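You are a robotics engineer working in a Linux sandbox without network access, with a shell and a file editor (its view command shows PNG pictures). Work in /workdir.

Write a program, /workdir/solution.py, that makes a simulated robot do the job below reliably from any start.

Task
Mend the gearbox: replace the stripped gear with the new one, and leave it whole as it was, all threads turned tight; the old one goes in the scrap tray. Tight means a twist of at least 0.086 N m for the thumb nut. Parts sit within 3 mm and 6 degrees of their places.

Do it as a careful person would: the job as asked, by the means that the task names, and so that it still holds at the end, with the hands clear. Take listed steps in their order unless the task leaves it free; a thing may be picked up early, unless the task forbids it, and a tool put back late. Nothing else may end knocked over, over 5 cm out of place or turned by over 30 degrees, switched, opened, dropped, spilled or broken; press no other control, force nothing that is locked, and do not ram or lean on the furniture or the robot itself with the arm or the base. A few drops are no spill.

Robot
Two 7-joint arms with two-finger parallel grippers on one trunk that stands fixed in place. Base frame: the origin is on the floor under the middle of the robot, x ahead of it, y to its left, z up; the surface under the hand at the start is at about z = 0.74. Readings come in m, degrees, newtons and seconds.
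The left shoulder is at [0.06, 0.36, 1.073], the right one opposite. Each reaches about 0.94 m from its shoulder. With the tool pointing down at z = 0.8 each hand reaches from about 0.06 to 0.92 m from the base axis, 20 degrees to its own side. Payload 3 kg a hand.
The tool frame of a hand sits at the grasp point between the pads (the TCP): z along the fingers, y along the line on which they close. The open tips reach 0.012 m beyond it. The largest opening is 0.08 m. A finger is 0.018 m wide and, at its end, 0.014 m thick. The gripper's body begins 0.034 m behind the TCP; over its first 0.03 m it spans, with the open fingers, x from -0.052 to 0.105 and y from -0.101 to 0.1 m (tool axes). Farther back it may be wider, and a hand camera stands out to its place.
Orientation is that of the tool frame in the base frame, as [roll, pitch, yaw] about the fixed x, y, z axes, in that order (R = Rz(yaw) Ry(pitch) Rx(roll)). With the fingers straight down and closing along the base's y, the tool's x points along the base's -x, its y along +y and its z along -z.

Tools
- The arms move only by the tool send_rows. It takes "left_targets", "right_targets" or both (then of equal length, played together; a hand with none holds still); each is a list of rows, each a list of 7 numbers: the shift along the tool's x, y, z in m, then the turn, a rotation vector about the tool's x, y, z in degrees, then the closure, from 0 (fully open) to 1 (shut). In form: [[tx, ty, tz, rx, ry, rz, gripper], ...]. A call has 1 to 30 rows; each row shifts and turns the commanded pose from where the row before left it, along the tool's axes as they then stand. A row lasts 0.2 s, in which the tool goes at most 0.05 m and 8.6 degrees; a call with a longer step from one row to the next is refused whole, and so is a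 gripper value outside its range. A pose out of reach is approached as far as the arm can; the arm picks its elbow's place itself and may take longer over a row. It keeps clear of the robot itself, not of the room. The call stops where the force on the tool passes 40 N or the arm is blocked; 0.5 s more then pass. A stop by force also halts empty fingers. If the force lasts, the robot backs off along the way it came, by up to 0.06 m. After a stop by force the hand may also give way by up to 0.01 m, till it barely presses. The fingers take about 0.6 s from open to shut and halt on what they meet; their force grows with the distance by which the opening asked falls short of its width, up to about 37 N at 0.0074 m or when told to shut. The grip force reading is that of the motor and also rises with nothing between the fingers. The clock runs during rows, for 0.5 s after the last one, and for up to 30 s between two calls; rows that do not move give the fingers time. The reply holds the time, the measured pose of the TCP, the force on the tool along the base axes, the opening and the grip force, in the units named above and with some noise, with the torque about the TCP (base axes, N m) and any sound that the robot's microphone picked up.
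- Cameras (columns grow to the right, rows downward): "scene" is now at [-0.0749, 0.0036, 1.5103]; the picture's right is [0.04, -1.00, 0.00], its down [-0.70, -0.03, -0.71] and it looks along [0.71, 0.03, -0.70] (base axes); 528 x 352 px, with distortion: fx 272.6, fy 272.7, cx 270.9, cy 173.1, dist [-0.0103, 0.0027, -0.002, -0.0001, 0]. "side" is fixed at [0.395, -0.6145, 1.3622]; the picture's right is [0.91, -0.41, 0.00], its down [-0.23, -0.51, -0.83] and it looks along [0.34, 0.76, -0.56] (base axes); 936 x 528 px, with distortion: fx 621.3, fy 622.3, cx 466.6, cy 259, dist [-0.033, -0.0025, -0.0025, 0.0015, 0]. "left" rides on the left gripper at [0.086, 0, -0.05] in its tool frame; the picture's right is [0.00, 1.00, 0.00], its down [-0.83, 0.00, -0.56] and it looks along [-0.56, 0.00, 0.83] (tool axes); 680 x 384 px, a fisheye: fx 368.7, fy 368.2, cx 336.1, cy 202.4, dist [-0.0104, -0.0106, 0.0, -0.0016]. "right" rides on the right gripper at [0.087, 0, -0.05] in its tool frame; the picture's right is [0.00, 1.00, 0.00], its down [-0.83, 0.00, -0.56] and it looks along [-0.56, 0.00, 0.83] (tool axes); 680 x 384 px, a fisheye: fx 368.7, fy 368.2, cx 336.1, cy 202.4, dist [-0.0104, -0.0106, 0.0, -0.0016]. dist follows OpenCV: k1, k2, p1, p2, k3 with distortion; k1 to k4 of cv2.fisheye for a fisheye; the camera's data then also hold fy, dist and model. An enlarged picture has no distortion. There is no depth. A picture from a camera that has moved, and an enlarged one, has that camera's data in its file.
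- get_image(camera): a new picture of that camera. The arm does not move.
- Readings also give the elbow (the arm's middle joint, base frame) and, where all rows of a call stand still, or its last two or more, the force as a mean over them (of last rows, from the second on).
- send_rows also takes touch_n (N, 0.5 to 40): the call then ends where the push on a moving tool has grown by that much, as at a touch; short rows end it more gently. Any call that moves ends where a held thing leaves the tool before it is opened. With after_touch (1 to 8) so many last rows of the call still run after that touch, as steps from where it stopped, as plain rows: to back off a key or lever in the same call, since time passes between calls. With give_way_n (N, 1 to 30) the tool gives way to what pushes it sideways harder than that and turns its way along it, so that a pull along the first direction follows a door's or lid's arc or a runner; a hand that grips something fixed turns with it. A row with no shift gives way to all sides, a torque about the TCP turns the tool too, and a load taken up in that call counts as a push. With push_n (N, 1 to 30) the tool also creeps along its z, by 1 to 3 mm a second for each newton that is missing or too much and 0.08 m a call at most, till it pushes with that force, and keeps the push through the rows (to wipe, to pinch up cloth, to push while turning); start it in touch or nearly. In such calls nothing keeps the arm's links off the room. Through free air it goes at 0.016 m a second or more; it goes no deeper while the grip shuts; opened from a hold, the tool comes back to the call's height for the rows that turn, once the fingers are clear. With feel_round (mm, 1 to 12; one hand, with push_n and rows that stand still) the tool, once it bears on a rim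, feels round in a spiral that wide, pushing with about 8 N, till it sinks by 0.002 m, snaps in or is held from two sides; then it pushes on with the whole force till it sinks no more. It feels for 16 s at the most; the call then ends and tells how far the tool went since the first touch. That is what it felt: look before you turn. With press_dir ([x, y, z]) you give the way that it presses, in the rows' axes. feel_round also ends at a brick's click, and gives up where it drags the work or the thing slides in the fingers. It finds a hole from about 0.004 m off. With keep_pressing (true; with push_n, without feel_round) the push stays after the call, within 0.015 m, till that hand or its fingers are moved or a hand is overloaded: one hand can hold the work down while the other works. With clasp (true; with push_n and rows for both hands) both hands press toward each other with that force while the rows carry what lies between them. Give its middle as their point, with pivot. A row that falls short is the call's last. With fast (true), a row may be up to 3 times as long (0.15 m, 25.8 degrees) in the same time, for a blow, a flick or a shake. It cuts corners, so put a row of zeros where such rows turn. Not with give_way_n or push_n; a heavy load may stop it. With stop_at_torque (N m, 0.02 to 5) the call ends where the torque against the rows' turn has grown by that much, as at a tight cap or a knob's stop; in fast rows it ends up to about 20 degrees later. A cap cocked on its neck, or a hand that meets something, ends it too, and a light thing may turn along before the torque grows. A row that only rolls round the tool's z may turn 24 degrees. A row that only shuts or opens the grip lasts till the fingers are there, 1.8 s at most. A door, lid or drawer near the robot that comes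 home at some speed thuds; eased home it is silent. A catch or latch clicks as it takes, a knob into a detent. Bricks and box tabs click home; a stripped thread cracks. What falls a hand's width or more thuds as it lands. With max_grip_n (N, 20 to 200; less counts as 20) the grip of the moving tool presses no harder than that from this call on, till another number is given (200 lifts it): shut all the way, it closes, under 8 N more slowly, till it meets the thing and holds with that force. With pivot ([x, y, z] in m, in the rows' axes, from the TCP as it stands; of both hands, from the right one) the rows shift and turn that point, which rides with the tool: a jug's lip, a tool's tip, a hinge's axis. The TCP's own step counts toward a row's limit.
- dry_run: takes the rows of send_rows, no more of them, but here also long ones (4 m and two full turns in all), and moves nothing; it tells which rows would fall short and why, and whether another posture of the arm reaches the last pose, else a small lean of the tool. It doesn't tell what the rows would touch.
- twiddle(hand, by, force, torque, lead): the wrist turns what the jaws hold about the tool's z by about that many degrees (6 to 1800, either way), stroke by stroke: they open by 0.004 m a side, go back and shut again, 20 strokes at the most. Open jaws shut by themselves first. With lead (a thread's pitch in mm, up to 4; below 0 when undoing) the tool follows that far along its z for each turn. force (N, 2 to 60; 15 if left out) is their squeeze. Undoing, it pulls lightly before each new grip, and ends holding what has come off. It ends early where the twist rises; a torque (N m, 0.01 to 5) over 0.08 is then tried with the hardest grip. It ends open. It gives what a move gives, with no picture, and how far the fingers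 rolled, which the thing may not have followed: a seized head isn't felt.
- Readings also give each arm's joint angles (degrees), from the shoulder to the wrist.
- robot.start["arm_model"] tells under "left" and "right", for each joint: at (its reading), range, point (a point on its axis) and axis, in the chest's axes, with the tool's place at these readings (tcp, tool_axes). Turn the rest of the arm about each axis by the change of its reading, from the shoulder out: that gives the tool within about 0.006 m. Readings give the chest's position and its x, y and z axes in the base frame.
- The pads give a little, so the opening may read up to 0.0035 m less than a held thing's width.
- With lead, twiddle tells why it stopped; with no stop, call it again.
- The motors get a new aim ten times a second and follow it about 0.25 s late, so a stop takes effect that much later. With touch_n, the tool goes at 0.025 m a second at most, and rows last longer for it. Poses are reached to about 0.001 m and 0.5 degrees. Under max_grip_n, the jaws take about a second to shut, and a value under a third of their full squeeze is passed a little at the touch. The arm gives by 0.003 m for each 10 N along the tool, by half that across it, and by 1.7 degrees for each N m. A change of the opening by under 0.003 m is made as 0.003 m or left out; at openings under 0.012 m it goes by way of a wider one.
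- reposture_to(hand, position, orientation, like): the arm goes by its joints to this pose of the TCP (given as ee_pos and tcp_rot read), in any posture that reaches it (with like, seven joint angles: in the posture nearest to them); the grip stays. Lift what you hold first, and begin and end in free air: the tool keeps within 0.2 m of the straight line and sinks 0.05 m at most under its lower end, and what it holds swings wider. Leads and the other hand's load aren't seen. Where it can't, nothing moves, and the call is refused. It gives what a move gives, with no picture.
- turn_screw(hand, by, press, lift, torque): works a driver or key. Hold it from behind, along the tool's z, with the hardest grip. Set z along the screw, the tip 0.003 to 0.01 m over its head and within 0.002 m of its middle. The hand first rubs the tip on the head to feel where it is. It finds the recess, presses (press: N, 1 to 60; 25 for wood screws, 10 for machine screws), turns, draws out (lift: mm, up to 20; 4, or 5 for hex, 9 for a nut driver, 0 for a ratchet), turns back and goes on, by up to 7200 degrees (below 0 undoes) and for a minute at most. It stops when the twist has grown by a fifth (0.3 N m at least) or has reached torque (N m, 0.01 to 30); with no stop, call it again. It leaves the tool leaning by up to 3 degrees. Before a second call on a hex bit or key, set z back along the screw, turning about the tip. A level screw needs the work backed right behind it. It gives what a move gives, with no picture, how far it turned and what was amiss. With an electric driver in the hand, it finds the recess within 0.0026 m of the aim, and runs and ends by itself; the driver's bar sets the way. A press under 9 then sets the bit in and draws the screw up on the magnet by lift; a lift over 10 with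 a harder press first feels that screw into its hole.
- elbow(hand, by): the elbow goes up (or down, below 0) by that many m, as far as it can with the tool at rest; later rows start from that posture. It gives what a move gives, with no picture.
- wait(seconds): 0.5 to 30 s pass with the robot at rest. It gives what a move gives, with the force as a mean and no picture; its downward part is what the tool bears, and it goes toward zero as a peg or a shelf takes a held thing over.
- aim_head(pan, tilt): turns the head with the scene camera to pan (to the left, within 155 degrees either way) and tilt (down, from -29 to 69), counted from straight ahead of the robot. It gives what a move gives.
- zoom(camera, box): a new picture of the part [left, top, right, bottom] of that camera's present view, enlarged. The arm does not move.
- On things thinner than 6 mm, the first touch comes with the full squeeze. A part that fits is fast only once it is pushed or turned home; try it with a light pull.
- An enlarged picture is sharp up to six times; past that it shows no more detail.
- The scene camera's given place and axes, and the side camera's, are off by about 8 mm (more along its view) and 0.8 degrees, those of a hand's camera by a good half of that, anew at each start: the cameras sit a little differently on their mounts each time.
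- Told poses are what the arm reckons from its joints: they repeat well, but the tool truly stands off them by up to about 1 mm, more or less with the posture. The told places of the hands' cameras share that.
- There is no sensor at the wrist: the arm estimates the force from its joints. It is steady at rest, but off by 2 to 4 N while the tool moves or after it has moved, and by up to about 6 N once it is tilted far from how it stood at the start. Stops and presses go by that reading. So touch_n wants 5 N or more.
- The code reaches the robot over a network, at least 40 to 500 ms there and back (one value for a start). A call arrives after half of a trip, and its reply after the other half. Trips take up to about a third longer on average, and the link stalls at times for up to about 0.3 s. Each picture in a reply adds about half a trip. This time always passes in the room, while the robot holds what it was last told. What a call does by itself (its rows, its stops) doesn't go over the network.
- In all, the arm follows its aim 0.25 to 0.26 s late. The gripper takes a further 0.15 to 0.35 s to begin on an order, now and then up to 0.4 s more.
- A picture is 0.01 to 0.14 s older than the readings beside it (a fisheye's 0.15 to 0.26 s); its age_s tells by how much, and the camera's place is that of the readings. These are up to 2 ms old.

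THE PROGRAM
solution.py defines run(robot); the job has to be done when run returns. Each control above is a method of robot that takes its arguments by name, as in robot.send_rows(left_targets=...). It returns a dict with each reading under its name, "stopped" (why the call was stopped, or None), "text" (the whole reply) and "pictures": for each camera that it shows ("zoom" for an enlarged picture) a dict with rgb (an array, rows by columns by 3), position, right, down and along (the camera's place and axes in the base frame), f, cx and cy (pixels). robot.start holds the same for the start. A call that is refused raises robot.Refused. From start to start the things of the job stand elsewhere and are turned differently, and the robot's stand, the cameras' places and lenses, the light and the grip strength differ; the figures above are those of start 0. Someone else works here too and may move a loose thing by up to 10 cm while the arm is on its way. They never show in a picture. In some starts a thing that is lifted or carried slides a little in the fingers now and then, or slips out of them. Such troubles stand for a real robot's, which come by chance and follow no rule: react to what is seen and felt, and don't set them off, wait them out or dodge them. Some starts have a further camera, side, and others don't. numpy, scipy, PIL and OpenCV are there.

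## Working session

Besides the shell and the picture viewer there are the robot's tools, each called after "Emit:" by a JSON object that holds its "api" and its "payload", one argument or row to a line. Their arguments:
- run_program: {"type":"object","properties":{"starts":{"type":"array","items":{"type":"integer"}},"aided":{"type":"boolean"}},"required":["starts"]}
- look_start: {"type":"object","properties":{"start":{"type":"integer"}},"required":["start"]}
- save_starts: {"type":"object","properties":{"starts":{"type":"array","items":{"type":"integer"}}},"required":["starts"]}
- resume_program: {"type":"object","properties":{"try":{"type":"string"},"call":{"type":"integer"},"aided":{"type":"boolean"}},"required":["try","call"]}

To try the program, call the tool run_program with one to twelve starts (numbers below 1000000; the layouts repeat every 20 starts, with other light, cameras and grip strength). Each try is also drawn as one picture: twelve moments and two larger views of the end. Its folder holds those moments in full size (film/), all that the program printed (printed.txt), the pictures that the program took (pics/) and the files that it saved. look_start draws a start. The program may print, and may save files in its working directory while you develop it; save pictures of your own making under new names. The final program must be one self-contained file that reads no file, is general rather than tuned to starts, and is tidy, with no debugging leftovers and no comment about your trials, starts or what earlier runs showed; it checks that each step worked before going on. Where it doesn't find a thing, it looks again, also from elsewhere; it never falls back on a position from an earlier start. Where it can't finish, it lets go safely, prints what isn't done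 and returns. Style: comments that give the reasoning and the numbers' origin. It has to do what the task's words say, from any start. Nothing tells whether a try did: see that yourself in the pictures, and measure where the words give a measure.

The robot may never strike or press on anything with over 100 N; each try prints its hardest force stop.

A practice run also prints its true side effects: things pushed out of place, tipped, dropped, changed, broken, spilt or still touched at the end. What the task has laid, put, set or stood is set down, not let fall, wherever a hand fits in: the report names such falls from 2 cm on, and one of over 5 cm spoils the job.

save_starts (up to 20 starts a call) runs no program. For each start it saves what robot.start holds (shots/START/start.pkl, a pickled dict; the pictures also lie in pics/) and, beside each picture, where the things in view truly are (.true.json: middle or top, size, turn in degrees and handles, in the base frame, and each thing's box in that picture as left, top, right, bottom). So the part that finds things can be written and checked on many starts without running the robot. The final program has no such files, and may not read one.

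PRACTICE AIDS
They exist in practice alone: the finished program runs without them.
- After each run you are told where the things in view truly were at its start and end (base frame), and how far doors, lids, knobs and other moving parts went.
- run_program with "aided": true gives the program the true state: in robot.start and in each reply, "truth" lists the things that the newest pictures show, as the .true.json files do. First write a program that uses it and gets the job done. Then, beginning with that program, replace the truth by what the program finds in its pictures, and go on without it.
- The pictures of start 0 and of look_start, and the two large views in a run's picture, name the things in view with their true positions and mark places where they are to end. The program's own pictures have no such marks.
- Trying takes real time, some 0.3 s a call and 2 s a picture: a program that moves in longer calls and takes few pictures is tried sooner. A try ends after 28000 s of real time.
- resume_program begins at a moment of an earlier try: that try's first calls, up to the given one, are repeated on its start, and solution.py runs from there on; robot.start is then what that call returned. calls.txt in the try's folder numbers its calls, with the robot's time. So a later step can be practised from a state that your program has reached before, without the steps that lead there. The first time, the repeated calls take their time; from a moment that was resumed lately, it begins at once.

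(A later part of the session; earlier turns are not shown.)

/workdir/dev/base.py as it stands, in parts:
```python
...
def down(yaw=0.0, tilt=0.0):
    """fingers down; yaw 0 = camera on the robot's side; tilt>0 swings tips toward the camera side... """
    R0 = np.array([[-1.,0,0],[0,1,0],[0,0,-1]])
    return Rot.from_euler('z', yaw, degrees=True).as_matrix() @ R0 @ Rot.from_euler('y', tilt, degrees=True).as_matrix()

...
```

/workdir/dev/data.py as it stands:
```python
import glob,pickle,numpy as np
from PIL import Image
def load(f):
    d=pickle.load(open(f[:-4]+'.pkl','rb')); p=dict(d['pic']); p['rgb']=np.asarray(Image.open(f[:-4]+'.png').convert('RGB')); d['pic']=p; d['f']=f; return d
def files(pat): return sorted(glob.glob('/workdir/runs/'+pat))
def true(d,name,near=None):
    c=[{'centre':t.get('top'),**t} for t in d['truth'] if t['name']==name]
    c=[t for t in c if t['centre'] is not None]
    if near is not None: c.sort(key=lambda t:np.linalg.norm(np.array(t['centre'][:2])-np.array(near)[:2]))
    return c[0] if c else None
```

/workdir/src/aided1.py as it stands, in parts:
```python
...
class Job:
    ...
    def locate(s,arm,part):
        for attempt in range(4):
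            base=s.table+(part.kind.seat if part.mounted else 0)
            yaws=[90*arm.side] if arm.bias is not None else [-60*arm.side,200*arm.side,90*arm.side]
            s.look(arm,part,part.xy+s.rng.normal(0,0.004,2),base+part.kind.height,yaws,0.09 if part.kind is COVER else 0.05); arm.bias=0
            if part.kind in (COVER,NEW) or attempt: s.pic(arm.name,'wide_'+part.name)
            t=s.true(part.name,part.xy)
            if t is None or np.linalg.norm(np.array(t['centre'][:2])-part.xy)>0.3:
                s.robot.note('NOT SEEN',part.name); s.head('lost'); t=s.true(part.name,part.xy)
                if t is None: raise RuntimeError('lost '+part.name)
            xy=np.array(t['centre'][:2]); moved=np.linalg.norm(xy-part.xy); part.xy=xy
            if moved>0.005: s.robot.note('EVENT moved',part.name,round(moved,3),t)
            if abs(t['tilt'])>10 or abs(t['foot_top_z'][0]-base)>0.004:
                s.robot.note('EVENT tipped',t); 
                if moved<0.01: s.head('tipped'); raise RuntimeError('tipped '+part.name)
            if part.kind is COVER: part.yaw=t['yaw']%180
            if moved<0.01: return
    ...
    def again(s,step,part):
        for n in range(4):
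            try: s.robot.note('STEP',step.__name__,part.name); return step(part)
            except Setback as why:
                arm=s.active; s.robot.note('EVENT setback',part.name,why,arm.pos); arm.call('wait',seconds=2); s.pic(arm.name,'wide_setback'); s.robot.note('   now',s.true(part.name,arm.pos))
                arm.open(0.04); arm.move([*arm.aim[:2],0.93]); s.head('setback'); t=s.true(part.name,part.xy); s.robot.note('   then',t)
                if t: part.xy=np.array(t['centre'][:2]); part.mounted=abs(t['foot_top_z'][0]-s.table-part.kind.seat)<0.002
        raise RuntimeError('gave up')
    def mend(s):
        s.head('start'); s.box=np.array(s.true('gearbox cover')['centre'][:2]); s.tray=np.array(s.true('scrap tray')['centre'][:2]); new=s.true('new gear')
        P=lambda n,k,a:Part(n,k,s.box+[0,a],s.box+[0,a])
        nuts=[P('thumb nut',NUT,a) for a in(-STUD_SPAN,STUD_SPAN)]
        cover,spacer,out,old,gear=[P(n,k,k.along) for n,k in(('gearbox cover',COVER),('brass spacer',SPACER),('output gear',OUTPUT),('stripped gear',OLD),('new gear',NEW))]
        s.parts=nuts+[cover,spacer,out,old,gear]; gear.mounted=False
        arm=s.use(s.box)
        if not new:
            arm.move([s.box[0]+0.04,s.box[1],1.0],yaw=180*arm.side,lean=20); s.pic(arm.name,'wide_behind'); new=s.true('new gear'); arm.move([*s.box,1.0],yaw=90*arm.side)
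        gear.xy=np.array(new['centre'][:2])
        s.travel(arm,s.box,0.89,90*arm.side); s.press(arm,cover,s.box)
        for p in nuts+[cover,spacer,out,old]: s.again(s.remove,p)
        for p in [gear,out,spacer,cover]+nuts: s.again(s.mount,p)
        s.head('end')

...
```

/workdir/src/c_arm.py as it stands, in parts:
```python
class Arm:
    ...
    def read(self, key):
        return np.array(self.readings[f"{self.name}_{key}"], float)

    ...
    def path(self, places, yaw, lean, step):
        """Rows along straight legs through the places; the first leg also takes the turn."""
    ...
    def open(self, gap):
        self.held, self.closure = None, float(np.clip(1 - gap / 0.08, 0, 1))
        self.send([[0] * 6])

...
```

View /workdir/m.png

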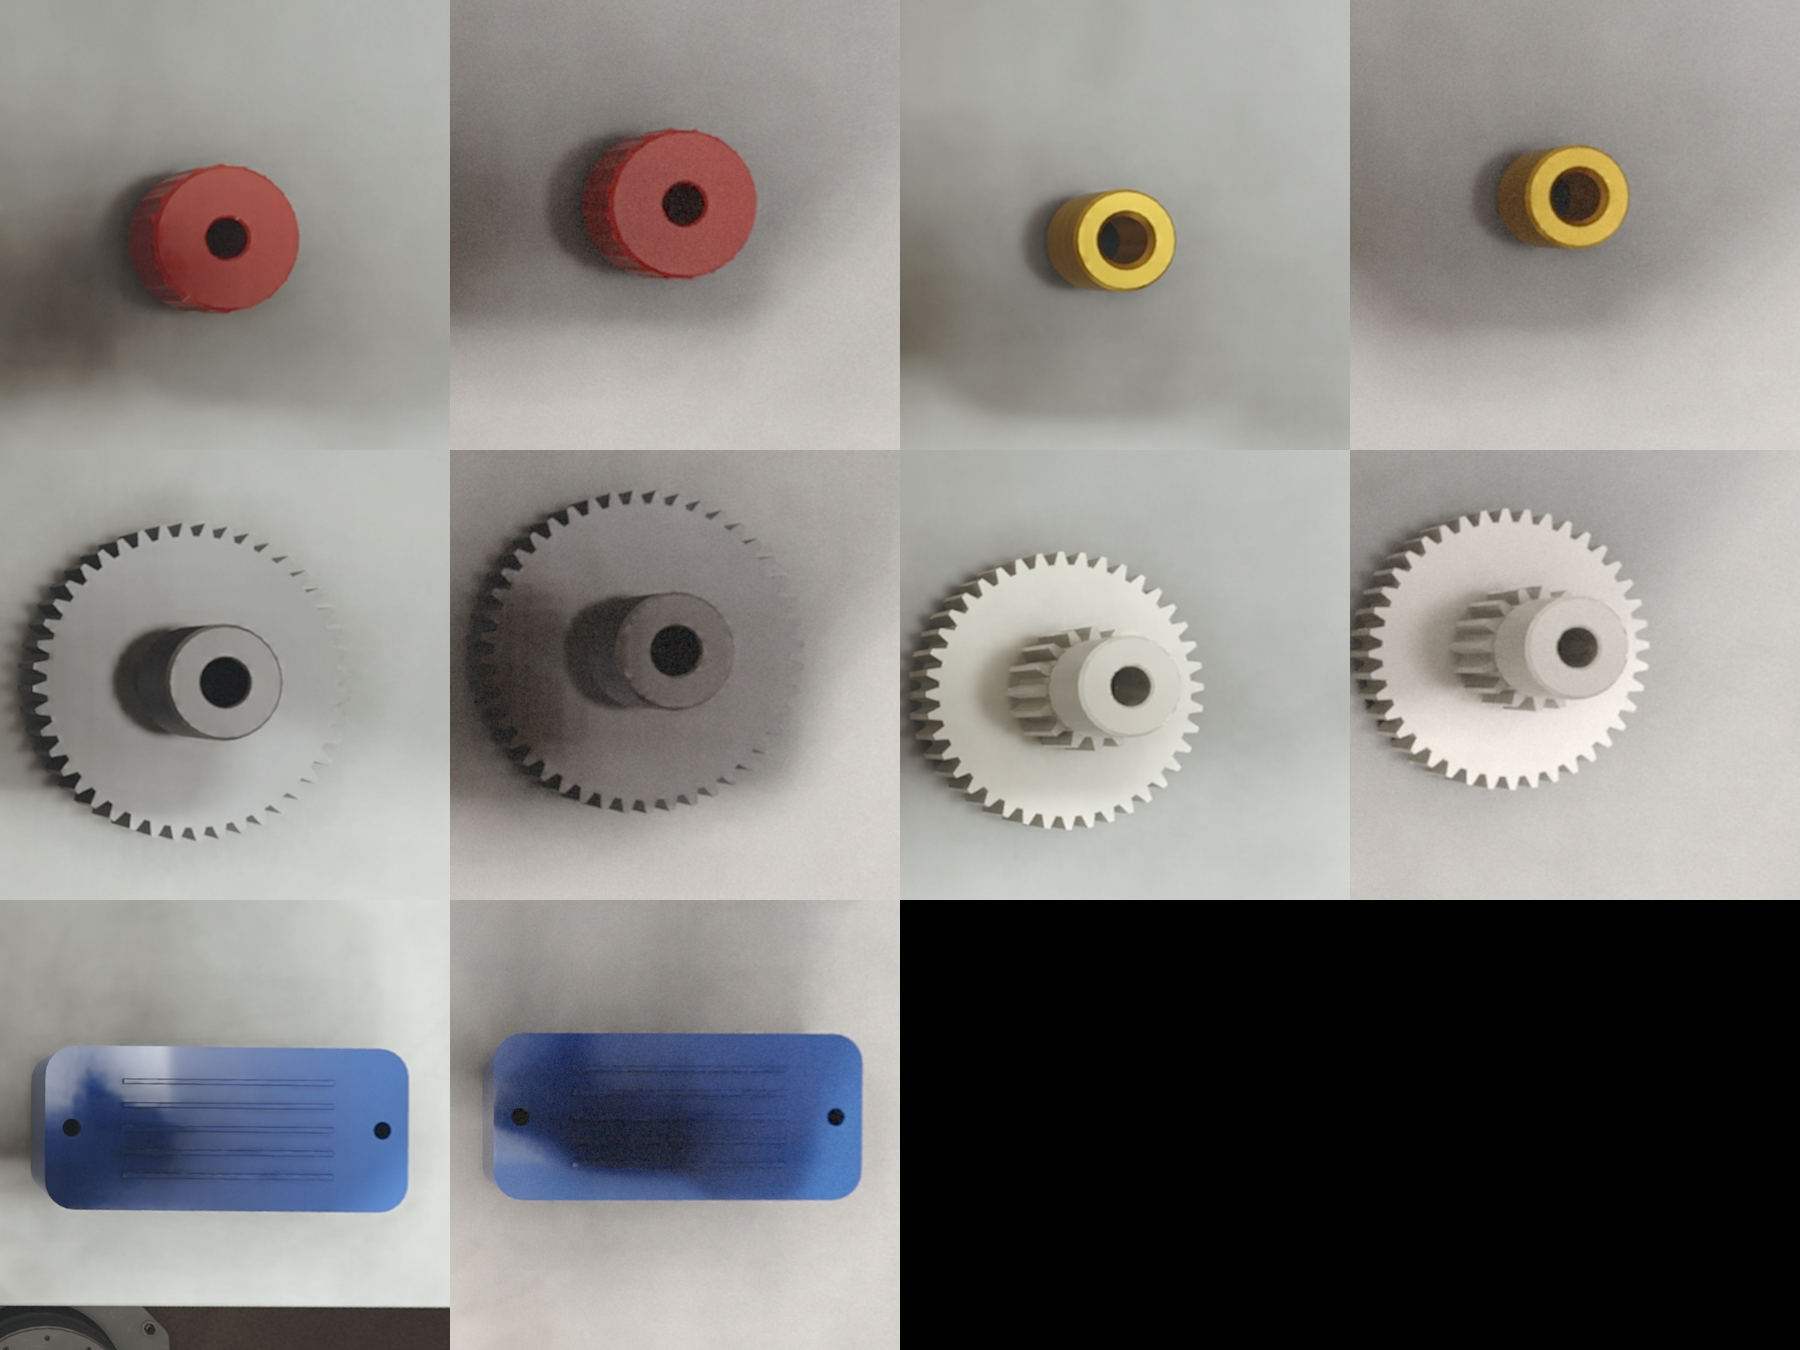

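```bash
cd /workdir && cp src/a_head.py src/a_head_old.py && cp src/c_arm.py src/c_arm_old.py && cat > src/a_head.py <<'E'
"""Mend the gearbox: take it apart, swap the stripped gear for the new one, put it together."""
import math
from dataclasses import dataclass

import cv2
import numpy as np
from scipy import ndimage
from scipy.optimize import minimize
from scipy.spatial.transform import Rotation

# All lengths are in m, all angles in degrees.

TABLE_Z = 0.74
TIP = 0.012
STUD_SPAN = 0.053
STUD_TOP = 0.120
PITCH = 0.0008
THREAD = 0.005
TRAVEL = 0.17
LOOK = 0.13
REACH = 0.775
GRIP_N = 30
TIGHT_NM = 0.16


@dataclass(frozen=True)
class Kind:
    colour: str
    drums: tuple
    bore: float
    width: float
    grip: float
    seat: float
    entry: float

    @property
    def height(self):
        return self.drums[-1][1]

    @property
    def radius(self):
        return self.drums[0][2]


IDLER = ((0, 0.008, 0.0185, True), (0.008, 0.018, 0.008, True), (0.018, 0.028, 0.0068, False))
NUT = Kind("red", ((0, 0.012, 0.0093, False),), 0.0028, 0.0185, 0.0145, 0.106, 0.120)
COVER = Kind("blue", ((0, 0.034, 0.068, False),), 0.003, 0.0555, 0.026, 0.072, 0.089)
SPACER = Kind("brass", ((0, 0.010, 0.0064, False),), 0.0037, 0.0127, 0.014, 0.092, 0.102)
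OUTPUT = Kind("dark", ((0, 0.008, 0.0205, True), (0.008, 0.017, 0.0075, False)),
              0.0033, 0.0146, 0.022, 0.075, 0.102)
OLD = Kind("brown", IDLER, 0.0027, 0.0136, 0.029, 0.065, 0.093)
NEW = Kind("white", IDLER, 0.0027, 0.0136, 0.029, 0.065, 0.093)


class Setback(Exception):
    """A step did not work; it may be tried again."""


def unit(angle):
    return np.array([math.cos(math.radians(angle)), math.sin(math.radians(angle))])


def turned(heading, tilt=0.0):
    """Axes whose z is tipped by tilt toward the heading."""
    return Rotation.from_euler("ZY", [heading, tilt], degrees=True).as_matrix()


def tool_axes(yaw, lean=0.0):
    """Fingers down. At yaw 0 the camera is on the robot's side; a lean above 0 raises it."""
    return turned(yaw, 180 + lean)
E
cat > src/b_vision.py <<'E'


class View:
    """An enlarged picture (so a pinhole view) with the camera's place and axes."""

    def __init__(self, picture):
        self.rgb = np.asarray(picture["rgb"], np.float32)
        self.eye = np.array(picture["position"], float)
        lens = np.array([[picture["f"], 0, picture["cx"]], [0, picture["f"], picture["cy"]], [0, 0, 1]])
        self.matrix = lens @ np.array([picture["right"], picture["down"], picture["along"]])
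        self.focal = picture["f"]

    def project(self, points):
        image = (np.asarray(points) - self.eye) @ self.matrix.T
        return (image[..., :2] / image[..., 2:]).astype(np.float32)

    def sample(self, image, points):
        pixels = self.project(points)
        return cv2.remap(image, pixels, None, cv2.INTER_LINEAR)

    def find_edges(self):
        """Per pixel, the edge's direction as a doubled angle, of length 0 (grain) to 1 (clear)."""
        grain = self.focal / 900
        image = cv2.GaussianBlur(np.log(self.rgb + 25), (0, 0), max(grain, 1.0))
        dy, dx = np.gradient(image, axis=(0, 1))
        xx, yy, xy = (cv2.GaussianBlur(part.sum(2), (0, 0), grain) for part in (dx * dx, dy * dy, dx * dy))
        floor = 6 * np.median(xx + yy) + 0.00005
        self.sharp = np.dstack([yy - xx, -2 * xy]) / (xx + yy + floor)[..., None]
        self.soft = cv2.GaussianBlur(self.sharp, (0, 0), 2.5 * grain)


def ring(radius, z, count=36, middle=(0, 0)):
    """Points of a level circle, their outward directions and their tangents."""
    angles = np.linspace(0, 2 * np.pi, count, endpoint=False)
    out = np.column_stack([np.cos(angles), np.sin(angles), 0 * angles])
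    return radius * out + [*middle, z], out, np.cross([0, 0, 1], out)


def cover_edges():
    """The top face: 124 by 56 mm with corners of radius 10 mm, and the two stud holes."""
    top, points, lines = COVER.height / 2, [], []
    corner, out, along = ring(0.010, top, 24)
    points.append(corner + np.sign(out.round(6)) * [0.052, 0.018, 0])
    lines.append(along)
    for side in (-1, 1):
        points += [np.linspace([-0.05, side * 0.028, top], [0.05, side * 0.028, top], 24),
                   np.linspace([side * 0.062, -0.016, top], [side * 0.062, 0.016, top], 16)]
        lines += [np.tile([1, 0, 0], (24, 1)), np.tile([0, 1, 0], (16, 1))]
        hole, _, along = ring(COVER.bore, top, 12, (side * STUD_SPAN, 0))
        points.append(hole)
        lines.append(along)
    return np.vstack(points), np.vstack(lines)


def part_edges(kind, eye):
    """Points and directions of the edges that show from the eye; all from the part's middle."""
    if kind is COVER:
        return cover_edges()
    half, up, points, lines = kind.height / 2, np.array([0, 0, 1.0]), [], []
    for z in (-half, half):
        bore, _, along = ring(kind.bore, z)
        points.append(bore)
        lines.append(along)
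    flank = np.cross(up, eye) / np.linalg.norm(eye[:2])
    for low, high, radius, toothed in kind.drums:
        for z in (low - half, high - half):
            rim, out, along = ring(radius - 0.001 * toothed, z, round(12 + 2500 * radius))
            points.append(rim)
            lines.append(out if toothed else along)
        sides = [(z - half) * up + side * radius * flank
                 for z in np.arange(low + 0.001, high, 0.0015) for side in (-1, 1)]
        if toothed:
            sides = ring(radius, (low + high) / 2 - half, round(2500 * radius))[0]
        points.append(sides)
        lines.append(np.tile(up, (len(sides), 1)))
    points, lines = np.vstack(points), np.vstack(lines)
    rays = points[:, None] + np.arange(0.0005, 0.04, 0.001)[:, None] * eye / np.linalg.norm(eye)
    spread, level = np.linalg.norm(rays[..., :2], axis=2), rays[..., 2] + half
    shown = np.ones(len(points), bool)
    for low, high, radius, _ in kind.drums:
        shown &= ~((spread < radius - 0.0002) & (level > low) & (level < high)).any(1)
    shown &= np.abs(lines @ eye) < 0.95 * np.linalg.norm(eye)
    return points[shown], lines[shown]


@dataclass
class Pose:
    middle: np.ndarray
    heading: float = 0.0
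    tilt: float = 0.0
    score: float = 0.0

    @property
    def xy(self):
        return self.middle[:2]

    @property
    def axes(self):
        return turned(self.heading, self.tilt)


def rest_height(kind, tilt):
    """How high the part's middle is over its lowest point."""
    sin, cos = math.sin(math.radians(tilt)), math.cos(math.radians(tilt))
    return max(radius * abs(sin) - (z - kind.height / 2) * cos
               for *ends, radius, _ in kind.drums for z in ends)


def agreement(view, field, edges, axes, middles):
    """For each place of the middle: how well the picture's edges run along the part's (up to 1)."""
    points, lines = edges[0] @ axes.T, edges[1] @ axes.T
    centre = middles.mean(0)
    run = view.project(centre + points + 0.001 * lines) - view.project(centre + points)
    angle = 2 * np.arctan2(run[:, 1], run[:, 0])
    wanted = np.column_stack([np.cos(angle), np.sin(angle)]).astype(np.float32).ravel()
    base = ((middles - view.eye) @ view.matrix.T).astype(np.float32)
    step = (points @ view.matrix.T).astype(np.float32)
    scores = []
    for some in np.array_split(base, len(base) // 1000 + 1):
        u, v, w = (some[:, None, i] + step[:, i] for i in range(3))
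        scores.append(cv2.remap(field, u / w, v / w, cv2.INTER_LINEAR).reshape(len(some), -1) @ wanted)
    return np.concatenate(scores) / len(points)


def refine(views, kind, pose, free):
    """Polish a pose. Free are x, y, the scale (the camera's height is uncertain) and as asked."""
    edges = [part_edges(kind, (view.eye - pose.middle) @ pose.axes) for view in views]
    steps = np.array([0.001, 0.001, 0.001 * ("z" in free), 0.015,
                      (1 if kind is COVER else 6) * ("heading" in free), 6 * ("tilt" in free)])
    used = np.flatnonzero(steps)

    def moved(values):
        change = np.zeros(6)
        change[used] = values * steps[used]
        return Pose(pose.middle + change[:3], pose.heading + change[4], pose.tilt + change[5]), change[3]

    def cost(values, field):
        trial, scale = moved(values)
        axes = trial.axes * (1 + np.clip(scale, -0.04, 0.04))
        return -np.mean([agreement(view, getattr(view, field), edge, axes, trial.middle[None])
                         for view, edge in zip(views, edges)])

    values = np.zeros(len(used))
    for field, size in (("soft", 1.0), ("sharp", 0.3)):
        simplex = np.vstack([values, values + size * np.eye(len(used))])
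        best = minimize(cost, values, (field,), "Nelder-Mead",
                        options={"initial_simplex": simplex, "xatol": 0.03, "fatol": 0.002})
        values = best.x
    found = moved(values)[0]
    found.score = -best.fun
    return found


def search(views, kind, xy, floors, attitudes, free, span=0.04):
    """The pose that best explains the views, among these floor heights and (heading, tilt)s."""
    offsets = np.arange(-span, span, 0.001 if len(attitudes) == 1 else 0.0015)
    grid = np.stack(np.meshgrid(xy[0] + offsets, xy[1] + offsets), -1).reshape(-1, 2)
    found = []
    for heading, tilt in attitudes:
        axes = turned(heading, tilt)
        for floor in floors:
            middles = np.column_stack([grid, np.full(len(grid), floor + rest_height(kind, tilt))])
            scores = np.mean([agreement(view, view.soft, part_edges(kind, (view.eye - middles.mean(0)) @ axes),
                                        axes, middles) for view in views], 0)
            found.append(Pose(middles[scores.argmax()], heading, tilt, scores.max()))
    found.sort(key=lambda pose: -pose.score)
    return max((refine(views, kind, pose, free) for pose in found[:6]), key=lambda pose: pose.score)
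E
cat > dev/t2.py <<'E'
import sys,time; sys.path.insert(0,'dev')
from data import *
exec(open('src/a_head.py').read()+open('src/b_vision.py').read())
K={'thumb nut':NUT,'gearbox cover':COVER,'brass spacer':SPACER,'output gear':OUTPUT,'stripped gear':OLD,'new gear':NEW}
res={}
for r in files('014_start*'):
  line=[]
  for f in sorted(glob.glob(r+'/p*look*.png')):
    d=load(f); n=f.split('_')[-2].replace('-',' '); k=K[n]; t=true(d,n,d['xy'])
    if t is None or abs(t['tilt'])>5 or np.linalg.norm(np.array(t['centre'][:2])-d['xy'])>0.02: continue
    t0=time.time(); v=View(d['pic']); v.find_edges()
    att=[(0,0)] if k is not COVER else [(a,0) for a in (84,87,90,93,96)]
    p=search([v],k,d['xy'],[t['foot_top_z'][0]],att,('heading',) if k is COVER else ())
    R=np.array([d['pic']['down'][:2],d['pic']['right'][:2]]); R/=np.linalg.norm(R,axis=1)[:,None]
    e=R@(p.xy-t['centre'][:2])*1000; line.append('%s%s%s %.1f,%.1f(%d)'%(d['cam'][0],n[:3],f[-8],*e,p.score*100))
    res.setdefault(n+f[-8],[]).append((p.score,time.time()-t0))
  print(r[-7:],' | '.join(line))
for n,a in res.items(): a=np.array(a); print(n,len(a),a.min(0).round(2),a.mean(0).round(2))
E
python dev/t2.py
```

```text
_start0 lthub 0.1,-4.6(88) | lthub 0.7,-6.1(87) | lthub -1.1,-6.9(89) | lthub -0.7,-7.0(92) | lgeab -0.3,-7.0(87) | lbrab -1.1,-6.5(91) | rstrb -9.9,-1.7(35) | lnewt -0.7,-6.5(39) | loutt -1.3,-6.7(47) | lbrat -1.2,-6.7(88) | lgeat -0.8,-6.8(97) | lthut -1.1,-6.4(89) | lthut -1.2,-6.7(85)
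_start1 rthub 0.6,1.3(83) | rthub 1.8,-0.7(88) | rthub 2.5,0.6(92) | rthub 3.1,1.0(91) | rgeab 4.4,0.7(84) | rbrab 3.0,1.5(93) | rstrb 2.7,0.8(36) | rnewt 2.4,0.8(35) | routt 3.3,1.3(46) | rbrat 2.5,1.6(94) | rgeat 2.5,1.3(95) | rthut 1.9,1.5(89) | rthut 3.5,0.7(89) | rthut -36.8,6.0(16)
start11 lthub -2.1,-2.4(87) | lthub -2.3,-2.1(86) | lthub -1.8,-2.3(89) | lthub -1.6,-1.5(91) | lgeab -1.7,-1.9(86) | lbrab -1.3,-1.6(90) | lstrb -1.6,-1.6(36) | lnewt -1.7,-2.6(36) | loutt -1.9,-2.2(45) | loutt -1.8,-1.6(44)
start13 lthub -3.8,-2.4(88) | lthub -6.3,-1.4(86) | lthub -5.0,0.8(91) | lthub -6.2,1.8(91) | lgeab -4.7,0.7(89) | lbrab -5.8,0.8(91) | lstrb -3.8,1.3(37) | rnewt 2.0,2.5(38) | rnewt 0.0,3.3(37) | rnewt 0.9,3.0(37) | rnewt 1.2,2.3(40) | routt 2.0,2.6(44) | rbrat 0.7,2.1(93) | rgeat 1.2,1.6(98) | rthut -0.4,2.5(90) | rthut -0.0,1.8(92)
start15 lthub 4.7,0.2(87) | lthub 3.2,0.7(87) | lthub 4.3,2.1(87) | lthub 4.5,2.0(90) | lgeab 4.8,1.9(83) | lgeat 5.1,2.8(95) | lbrab 4.9,2.5(90) | rstrb -0.6,0.6(37) | lnewt 4.0,3.0(35) | loutt 4.0,1.8(47) | lbrat 4.3,2.1(81) | lgeat 4.5,2.0(95) | lthut 4.7,1.5(86) | lthut 4.3,2.2(82)
start18 rthub 3.8,-1.9(86) | rthub 2.2,-3.1(84) | rthub 3.3,-2.9(90) | lthub -2.9,1.6(89) | lthub -4.0,2.6(84) | lthub -2.9,3.3(91) | lgeab -2.9,3.2(87) | rbrab 3.5,-3.5(88) | lstrb -2.8,3.4(34) | lnewt -2.7,2.9(36) | routt 3.1,-3.2(41) | rbrat 2.7,-2.6(92) | rgeat 2.9,-2.9(95) | rthut 3.1,-2.6(89) | lthut -2.3,3.3(91)
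_start2 rthub -5.2,1.4(85) | rthub -6.1,1.5(91) | rthub -5.8,0.1(90) | rthub -6.0,0.1(93) | rgeab -6.2,0.9(90) | rbrab -6.6,0.6(93) | rstrb -5.9,0.7(40) | rnewt -6.7,0.8(39) | routt -6.5,0.8(50) | rbrat -6.2,-0.2(93) | rgeat -6.0,0.3(98) | rthut -5.7,1.2(89) | rthut -5.8,0.5(89)
_start3 lthub -1.9,1.6(86) | lthub -1.7,4.2(87) | lthub 0.7,3.1(89) | lthub 0.6,3.3(92) | lgeab 0.4,3.1(82) | lbrab 1.1,3.2(90) | lstrb 0.7,3.4(36) | lnewt 0.4,3.8(37) | loutt -0.2,3.3(40) | lbrat 0.3,3.8(93) | lgeat 0.9,2.9(95) | lthut 1.1,3.0(86) | lthut 0.9,3.5(85)
_start4 lthub -1.5,-3.8(87) | lthub -2.7,-5.5(85) | lthub -3.5,-4.3(89) | lthub -4.5,-4.0(92) | lgeab -5.1,-3.9(87) | lbrab -4.2,-3.7(91) | lstrb -5.7,-3.7(37) | lnewt -4.5,-3.9(37) | lnewt -4.9,-4.4(36) | loutt -4.9,-3.6(43) | lbrat -4.5,-3.8(87) | lgeat -4.4,-4.4(97) | lthut -4.2,-3.4(88) | lthut -5.4,-4.4(89) | lthub -4.3,-4.2(90) | lthub -4.8,-4.6(88) | lthub -4.7,-4.4(88)
_start5 lthub -1.6,-3.4(85) | lthub 1.2,-4.5(84) | lthub 0.4,-7.2(87) | lthub -0.5,-7.2(91) | lgeab -3.0,-6.8(69) | lbrab 0.2,-6.9(90) | lstrb -0.4,-7.9(34) | lnewt -1.2,-7.4(36) | lnewt 0.2,-8.4(35) | loutt -0.1,-7.1(46) | lbrat -0.1,-6.9(90) | lgeat -0.1,-8.2(94) | lthut 0.1,-6.4(89) | lthut -1.3,-6.9(86)
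_start6 lthub -1.4,1.2(90) | lthub -2.7,0.1(88) | lthub -3.7,1.7(90) | lthub -3.4,1.8(91) | lgeab -3.9,1.9(77) | lbrab -2.6,2.4(92) | rstrb 3.8,-3.2(38) | rnewt 2.4,-2.0(37) | rnewt 1.8,-2.0(34) | rnewt 1.8,-2.9(37) | routt 3.7,-2.3(48) | rbrat 3.0,-2.9(92) | rbrat 3.4,-3.0(91) | rgeat 2.3,-2.9(93) | rthut 3.5,-2.6(87) | rthut 3.2,-3.0(91)
_start9 lthub -1.7,-1.5(89) | lthub -0.9,0.7(86) | lthub 0.7,-1.9(90) | lthub 1.2,-1.3(92) | lgeab 1.7,-0.3(87) | lbrab 1.4,-1.4(92) | lstrb 1.5,-0.6(36) | lnewt 0.6,-1.5(32) | loutt -0.5,-1.7(46) | lbrat 0.0,-2.1(94) | lgeat 0.6,-1.2(97) | lthut 0.0,-1.6(88) | lthut 0.4,-1.9(91)
thumb nutb 53 [0.84 0.06] [0.89 0.08]
gearbox coverb 12 [0.7  0.13] [0.85 0.17]
brass spacerb 12 [0.89 0.07] [0.91 0.08]
stripped gearb 12 [0.34 0.07] [0.37 0.09]
new geart 19 [0.32 0.07] [0.37 0.09]
output geart 13 [0.41 0.07] [0.46 0.09]
brass spacert 12 [0.81 0.06] [0.91 0.08]
gearbox covert 12 [0.94 0.13] [0.96 0.17]
thumb nutt 23 [0.16 0.07] [0.86 0.07]
```

```bash
cd /workdir && cat > dev/vis.py <<'E'
import sys,time; sys.path.insert(0,'dev')
from data import *
exec(open('src/a_head.py').read()+open('src/b_vision.py').read())
K={'thumb nut':NUT,'gearbox cover':COVER,'brass spacer':SPACER,'output gear':OUTPUT,'stripped gear':OLD,'new gear':NEW}
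def draw(v,k,p,size=440,label=''):
    e=part_edges(k,(v.eye-p.middle)@p.axes); im=(255*(v.rgb/255)**0.7).astype(np.uint8); c=v.project(p.middle); h=int(v.focal*(k.radius+0.012)/np.linalg.norm(v.eye-p.middle))
    s=size/(2*h); M=np.float32([[s,0,size/2-s*c[0]],[0,s,size/2-s*c[1]]]); im=cv2.warpAffine(im,M,(size,size))
    for i in range(len(e[0])):
        a=agreement(v,v.sharp,(e[0][i:i+1],e[1][i:i+1]),p.axes,p.middle[None])[0]
        q=M@[*v.project(p.middle+p.axes@e[0][i]),1]; cv2.circle(im,(int(q[0]),int(q[1])),2,(0,255,0) if a>.5 else (255,255,0) if a>.1 else (255,0,255),-1)
    cv2.putText(im,'%s %.2f t%d h%d'%(label,p.score,p.tilt,p.heading),(3,14),0,.5,(0,255,255)); return im
def sheet(out,cols=4):
    out=out+[out[0]*0]*(-len(out)%cols); Image.fromarray(np.vstack([np.hstack(out[i:i+cols]) for i in range(0,len(out),cols)])).save('m.png')
E
cat > dev/t3.py <<'E'
exec(open('dev/vis.py').read())
out=[]
for pat in ['014_start9/*look_new-gear_tab0.png','014_start3/*look_output-gear_tab0.png','014_start0/*look_str*.png','014_start5/*look_gearbox-cover_box0.png','014_start1/*look_thumb-nut_tab0.png','014_start0/*look_new-gear_tab0.png']:
    f=files(pat)[-1]; d=load(f); n=f.split('_')[-2].replace('-',' '); k=K[n]; t=true(d,n,d['xy'])
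    v=View(d['pic']); v.find_edges(); att=[(0,0)] if k is not COVER else [(a,0) for a in (84,87,90,93,96)]
    p=search([v],k,d['xy'],[t['foot_top_z'][0]],att,('heading',) if k is COVER else ()); out.append(draw(v,k,p))
    if k is NUT: out.append(cv2.resize(d['pic']['rgb'],(440,440))); print(f,t,d['xy'])
sheet(out)
E
python dev/t3.py
```

```text
/workdir/runs/014_start1/p049_look_thumb-nut_tab0.png {'centre': [0.592, -0.149, 0.864], 'name': 'thumb nut', 'size': [0.018, 0.018, 0.012], 'yaw': 146.0, 'tilt': 0, 'foot_top_z': [0.858, 0.87]} [ 0.59489286 -0.15242669]
```

View /workdir/m.png

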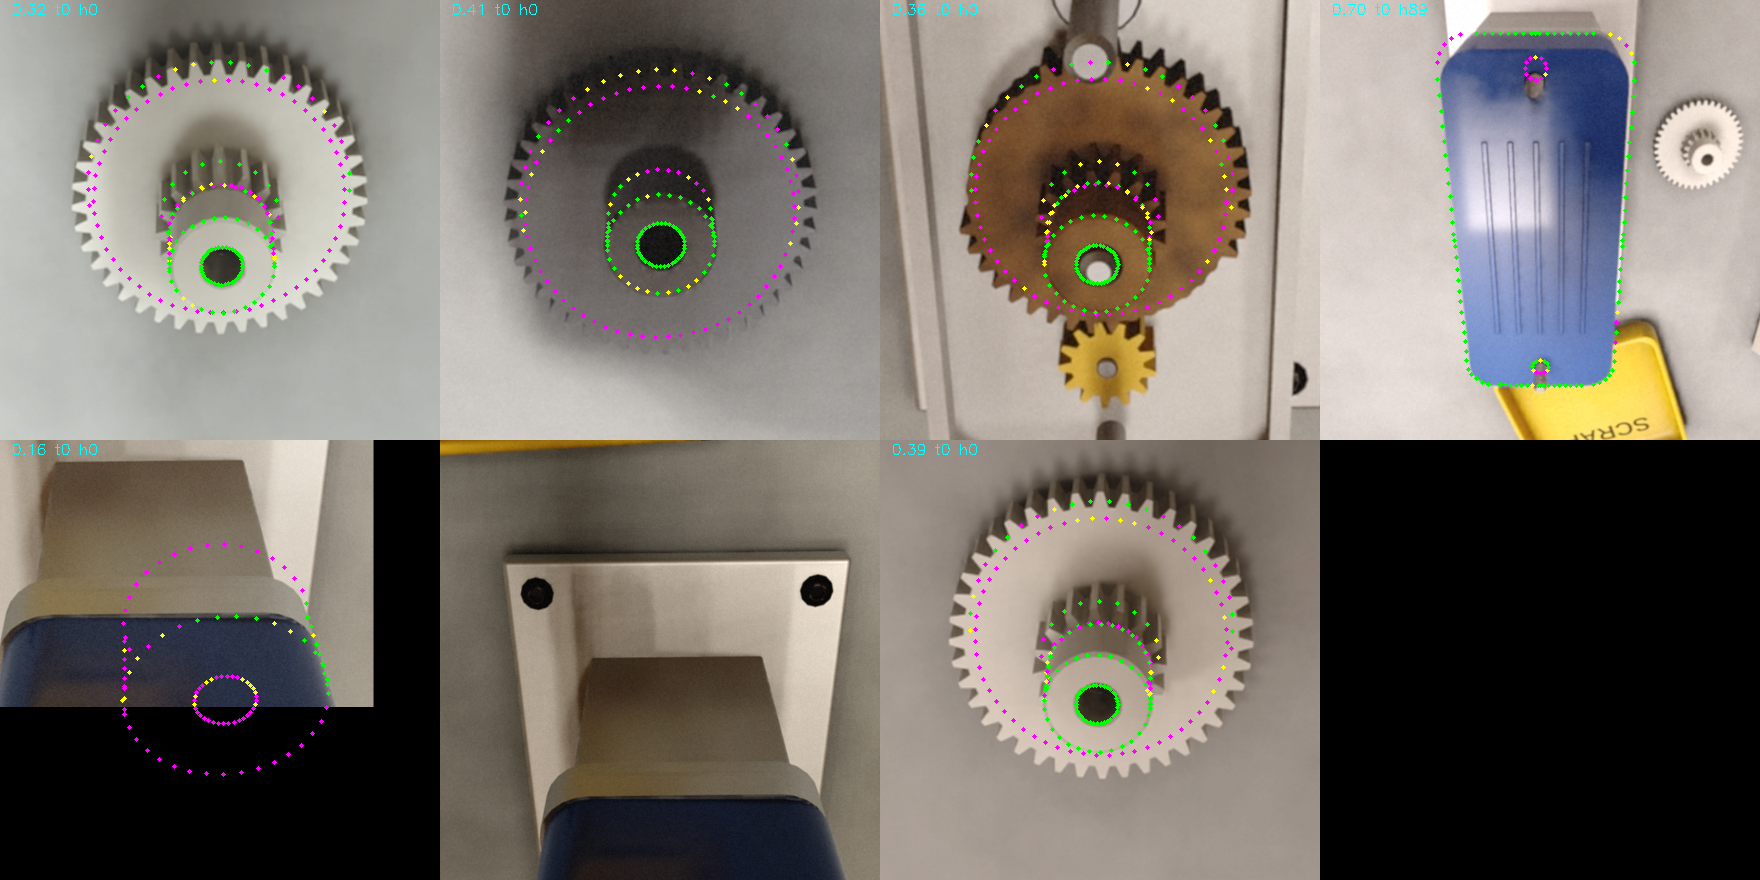

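```bash
cd /workdir && python - <<'E'
import re
s=open('src/b_vision.py').read()
s=s.replace("ring(radius - 0.001 * toothed, z,","ring(radius, z,").replace("sides = ring(radius, (low","sides = ring(radius + 0.0005, (low")
open('src/b_vision.py','w').write(s)
E
cat > dev/t4.py <<'E'
exec(open('dev/vis.py').read())
import dataclasses
for n,k in(('new gear',NEW),('output gear',OUTPUT),('stripped gear',OLD),('thumb nut',NUT),('brass spacer',SPACER)):
    S=[]
    for f in files('014_start*/*look_%s_*0.png'%n.replace(' ','-'))[:14]:
        d=load(f); t=true(d,n,d['xy'])
        if t is None or abs(t['tilt'])>5 or np.linalg.norm(np.array(t['centre'][:2])-d['xy'])>0.02 or t['foot_top_z'][0]>0.85: continue
        v=View(d['pic']); v.find_edges(); p=search([v],k,d['xy'],[t['foot_top_z'][0]],[(0,0)],()); S.append((v,p))
    print(n,np.round([p.score for v,p in S],2))
    def tot(kk): return np.mean([agreement(v,v.sharp,part_edges(kk,v.eye-p.middle),np.eye(3),p.middle[None])[0] for v,p in S])
    for i,dr in enumerate(k.drums):
        print('  r%d'%i,[(round((dr[2]+e)*1000,1),round(float(tot(dataclasses.replace(k,drums=k.drums[:i]+((dr[0],dr[1],dr[2]+e,dr[3]),)+k.drums[i+1:]))),2)) for e in np.arange(-3,5)*0.0003])
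        if i<len(k.drums)-1:
            def ch(e):
                D=[list(x) for x in k.drums]; D[i][1]+=e; D[i+1][0]+=e; return dataclasses.replace(k,drums=tuple(map(tuple,D)))
            print('  z%d'%i,[(round((dr[1]+e)*1000,1),round(float(tot(ch(e))),2)) for e in np.arange(-3,4)*0.0007])
    print('  bore',[(round((k.bore+e)*1000,1),round(float(tot(dataclasses.replace(k,bore=k.bore+e))),2)) for e in np.arange(-3,4)*0.0002])
E
python dev/t4.py | sed 's/np.float64//g'
```

```text
new gear [0.36 0.36 0.36 0.31 0.38 0.38 0.36 0.33 0.4  0.37 0.35 0.36 0.38 0.36]
  r0 [((17.6), 0.32), ((17.9), 0.31), ((18.2), 0.3), ((18.5), 0.31), ((18.8), 0.34), ((19.1), 0.39), ((19.4), 0.43), ((19.7), 0.46)]
  z0 [((5.9), 0.3), ((6.6), 0.29), ((7.3), 0.3), ((8.0), 0.31), ((8.7), 0.34), ((9.4), 0.37), ((10.1), 0.39)]
  r1 [((7.1), 0.28), ((7.4), 0.3), ((7.7), 0.31), ((8.0), 0.31), ((8.3), 0.29), ((8.6), 0.27), ((8.9), 0.24), ((9.2), 0.21)]
  z1 [((15.9), 0.29), ((16.6), 0.3), ((17.3), 0.31), ((18.0), 0.31), ((18.7), 0.3), ((19.4), 0.29), ((20.1), 0.26)]
  r2 [((5.9), 0.25), ((6.2), 0.29), ((6.5), 0.31), ((6.8), 0.31), ((7.1), 0.28), ((7.4), 0.23), ((7.7), 0.19), ((8.0), 0.17)]
  bore [((2.1), 0.28), ((2.3), 0.3), ((2.5), 0.31), ((2.7), 0.31), ((2.9), 0.31), ((3.1), 0.31), ((3.3), 0.31)]
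output gear [0.41 0.51 0.45 0.46 0.48 0.46 0.48 0.43 0.43 0.43 0.43 0.52 0.51]
  r0 [((19.6), 0.39), ((19.9), 0.36), ((20.2), 0.35), ((20.5), 0.36), ((20.8), 0.39), ((21.1), 0.42), ((21.4), 0.44), ((21.7), 0.43)]
  z0 [((5.9), 0.38), ((6.6), 0.37), ((7.3), 0.36), ((8.0), 0.36), ((8.7), 0.36), ((9.4), 0.37), ((10.1), 0.37)]
  r1 [((6.6), 0.24), ((6.9), 0.29), ((7.2), 0.33), ((7.5), 0.36), ((7.8), 0.37), ((8.1), 0.36), ((8.4), 0.34), ((8.7), 0.28)]
  bore [((2.7), 0.31), ((2.9), 0.34), ((3.1), 0.35), ((3.3), 0.36), ((3.5), 0.36), ((3.7), 0.36), ((3.9), 0.34)]
stripped gear [0.29 0.26 0.31 0.29 0.28 0.19 0.32 0.28 0.29 0.25 0.29 0.28]
  r0 [((17.6), 0.28), ((17.9), 0.26), ((18.2), 0.23), ((18.5), 0.22), ((18.8), 0.22), ((19.1), 0.24), ((19.4), 0.27), ((19.7), 0.29)]
  z0 [((5.9), 0.2), ((6.6), 0.2), ((7.3), 0.21), ((8.0), 0.22), ((8.7), 0.23), ((9.4), 0.26), ((10.1), 0.28)]
  r1 [((7.1), 0.18), ((7.4), 0.2), ((7.7), 0.21), ((8.0), 0.22), ((8.3), 0.2), ((8.6), 0.16), ((8.9), 0.14), ((9.2), 0.12)]
  z1 [((15.9), 0.18), ((16.6), 0.19), ((17.3), 0.21), ((18.0), 0.22), ((18.7), 0.21), ((19.4), 0.2), ((20.1), 0.18)]
  r2 [((5.9), 0.18), ((6.2), 0.21), ((6.5), 0.22), ((6.8), 0.22), ((7.1), 0.19), ((7.4), 0.15), ((7.7), 0.1), ((8.0), 0.07)]
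  bore [((2.1), 0.2), ((2.3), 0.21), ((2.5), 0.21), ((2.7), 0.22), ((2.9), 0.22), ((3.1), 0.22), ((3.3), 0.22)]
thumb nut [0.88 0.92 0.89 0.86 0.84 0.92 0.89 0.9  0.88 0.92 0.88 0.92]
  r0 [((8.4), 0.53), ((8.7), 0.69), ((9.0), 0.82), ((9.3), 0.88), ((9.6), 0.89), ((9.9), 0.88), ((10.2), 0.85), ((10.5), 0.79)]
  bore [((2.2), 0.82), ((2.4), 0.85), ((2.6), 0.87), ((2.8), 0.88), ((3.0), 0.88), ((3.2), 0.88), ((3.4), 0.88)]
brass spacer [0.91 0.88 0.93 0.94 0.91 0.91 0.93 0.9  0.81 0.89 0.92 0.93 0.93 0.9 ]
  r0 [((5.5), 0.54), ((5.8), 0.71), ((6.1), 0.82), ((6.4), 0.88), ((6.7), 0.91), ((7.0), 0.9), ((7.3), 0.87), ((7.6), 0.79)]
  bore [((3.1), 0.86), ((3.3), 0.87), ((3.5), 0.88), ((3.7), 0.88), ((3.9), 0.89), ((4.1), 0.89), ((4.3), 0.89)]
```

```bash
cd /workdir && python - <<'E'
s=open('src/b_vision.py').read()
old=s[s.index("        grain = self.focal / 900"):s.index("def ring(")]
new='''        pixel = self.focal / 200 * 0.22
        image = cv2.GaussianBlur(np.log(self.rgb + 25), (0, 0), max(pixel, 1.0))
        dy, dx = np.gradient(image, axis=(0, 1))
        tensor = np.dstack([(dy * dy - dx * dx).sum(2), -2 * (dx * dy).sum(2), (dx * dx + dy * dy).sum(2)])
        near, wide = (cv2.GaussianBlur(tensor, (0, 0), size * pixel) for size in (1, WIDE))
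        floor = FL * np.median(near[..., 2]) + 0.00005
        jagged = wide[..., 2] - np.hypot(wide[..., 0], wide[..., 1])
        self.sharp = np.dstack([near[..., :2] / (near[..., 2:] + floor), jagged / (jagged + floor+JG*wide[...,2])])
        self.soft = cv2.GaussianBlur(self.sharp, (0, 0), 2.5 * pixel)

WIDE=3; FL=6; JG=0.2
'''
s=s.replace(old,new)
s=s.replace('''    wanted = np.column_stack([np.cos(angle), np.sin(angle)]).astype(np.float32).ravel()''','''    plain = lines.any(1)
    wanted = np.column_stack([plain * np.cos(angle), plain * np.sin(angle), ~plain]).astype(np.float32).ravel()''')
s=s.replace("lines.append(out if toothed else along)","lines.append(along * (not toothed))")
s=s.replace('''        sides = [(z - half) * up + side * radius * flank
                 for z in np.arange(low + 0.001, high, 0.0015) for side in (-1, 1)]
        if toothed:
            sides = ring(radius + 0.0005, (low + high) / 2 - half, round(2500 * radius))[0]
''','''        sides = [(z - half) * up + side * (radius + 0.0008 * toothed) * flank
                 for z in np.arange(low + 0.001, high, 0.0015) for side in (-1, 1)]
''')
open('src/b_vision.py','w').write(s)
s=open('src/a_head.py').read()
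s=s.replace("IDLER = ((0, 0.008, 0.0185, True), (0.008, 0.018, 0.008, True), (0.018, 0.028, 0.0068, False))","IDLER = ((0, 0.010, 0.0192, True), (0.010, 0.018, 0.0078, True), (0.018, 0.028, 0.0067, False))").replace("0.0205, True), (0.008, 0.017, 0.0075","0.0212, True), (0.008, 0.017, 0.0077").replace("0.0093","0.0095").replace("0.0064","0.0066")
open('src/a_head.py','w').write(s)
E
python dev/t4.py | sed 's/np.float64//g' | head -21; python dev/t3.py
```

```text
new gear [0.64 0.6  0.64 0.63 0.65 0.63 0.64 0.63 0.65 0.64 0.62 0.63 0.6  0.61]
  r0 [((18.3), 0.64), ((18.6), 0.63), ((18.9), 0.62), ((19.2), 0.62), ((19.5), 0.62), ((19.8), 0.63), ((20.1), 0.64), ((20.4), 0.65)]
  z0 [((7.9), 0.64), ((8.6), 0.63), ((9.3), 0.63), ((10.0), 0.62), ((10.7), 0.62), ((11.4), 0.62), ((12.1), 0.61)]
  r1 [((6.9), 0.58), ((7.2), 0.59), ((7.5), 0.6), ((7.8), 0.62), ((8.1), 0.63), ((8.4), 0.63), ((8.7), 0.63), ((9.0), 0.61)]
  z1 [((15.9), 0.58), ((16.6), 0.6), ((17.3), 0.61), ((18.0), 0.62), ((18.7), 0.62), ((19.4), 0.62), ((20.1), 0.61)]
  r2 [((5.8), 0.54), ((6.1), 0.59), ((6.4), 0.62), ((6.7), 0.62), ((7.0), 0.58), ((7.3), 0.53), ((7.6), 0.48), ((7.9), 0.44)]
  bore [((2.1), 0.6), ((2.3), 0.61), ((2.5), 0.62), ((2.7), 0.62), ((2.9), 0.62), ((3.1), 0.62), ((3.3), 0.62)]
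output gear [0.71 0.74 0.73 0.73 0.77 0.74 0.74 0.73 0.7  0.69 0.71 0.77 0.75]
  r0 [((20.3), 0.71), ((20.6), 0.71), ((20.9), 0.7), ((21.2), 0.71), ((21.5), 0.71), ((21.8), 0.72), ((22.1), 0.72), ((22.4), 0.72)]
  z0 [((5.9), 0.7), ((6.6), 0.71), ((7.3), 0.71), ((8.0), 0.71), ((8.7), 0.7), ((9.4), 0.69), ((10.1), 0.67)]
  r1 [((6.8), 0.6), ((7.1), 0.65), ((7.4), 0.68), ((7.7), 0.71), ((8.0), 0.71), ((8.3), 0.69), ((8.6), 0.63), ((8.9), 0.55)]
  bore [((2.7), 0.66), ((2.9), 0.69), ((3.1), 0.7), ((3.3), 0.71), ((3.5), 0.71), ((3.7), 0.7), ((3.9), 0.69)]
stripped gear [0.62 0.62 0.65 0.64 0.6  0.63 0.63 0.65 0.64 0.61 0.62 0.67]
  r0 [((18.3), 0.62), ((18.6), 0.62), ((18.9), 0.62), ((19.2), 0.63), ((19.5), 0.63), ((19.8), 0.62), ((20.1), 0.62), ((20.4), 0.61)]
  z0 [((7.9), 0.63), ((8.6), 0.63), ((9.3), 0.63), ((10.0), 0.63), ((10.7), 0.63), ((11.4), 0.63), ((12.1), 0.62)]
  r1 [((6.9), 0.6), ((7.2), 0.6), ((7.5), 0.61), ((7.8), 0.63), ((8.1), 0.64), ((8.4), 0.64), ((8.7), 0.64), ((9.0), 0.62)]
  z1 [((15.9), 0.6), ((16.6), 0.61), ((17.3), 0.62), ((18.0), 0.63), ((18.7), 0.62), ((19.4), 0.62), ((20.1), 0.62)]
  r2 [((5.8), 0.57), ((6.1), 0.61), ((6.4), 0.62), ((6.7), 0.63), ((7.0), 0.6), ((7.3), 0.56), ((7.6), 0.52), ((7.9), 0.46)]
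  bore [((2.1), 0.61), ((2.3), 0.62), ((2.5), 0.62), ((2.7), 0.63), ((2.9), 0.63), ((3.1), 0.63), ((3.3), 0.63)]
thumb nut [0.89 0.92 0.9  0.87 0.82 0.91 0.89 0.9  0.88 0.92 0.89 0.91]
  r0 [((8.6), 0.64), ((8.9), 0.79), ((9.2), 0.86), ((9.5), 0.88), ((9.8), 0.88), ((10.1), 0.86), ((10.4), 0.81), ((10.7), 0.73)]
/workdir/runs/014_start1/p049_look_thumb-nut_tab0.png {'centre': [0.592, -0.149, 0.864], 'name': 'thumb nut', 'size': [0.018, 0.018, 0.012], 'yaw': 146.0, 'tilt': 0, 'foot_top_z': [0.858, 0.87]} [ 0.59489286 -0.15242669]
```

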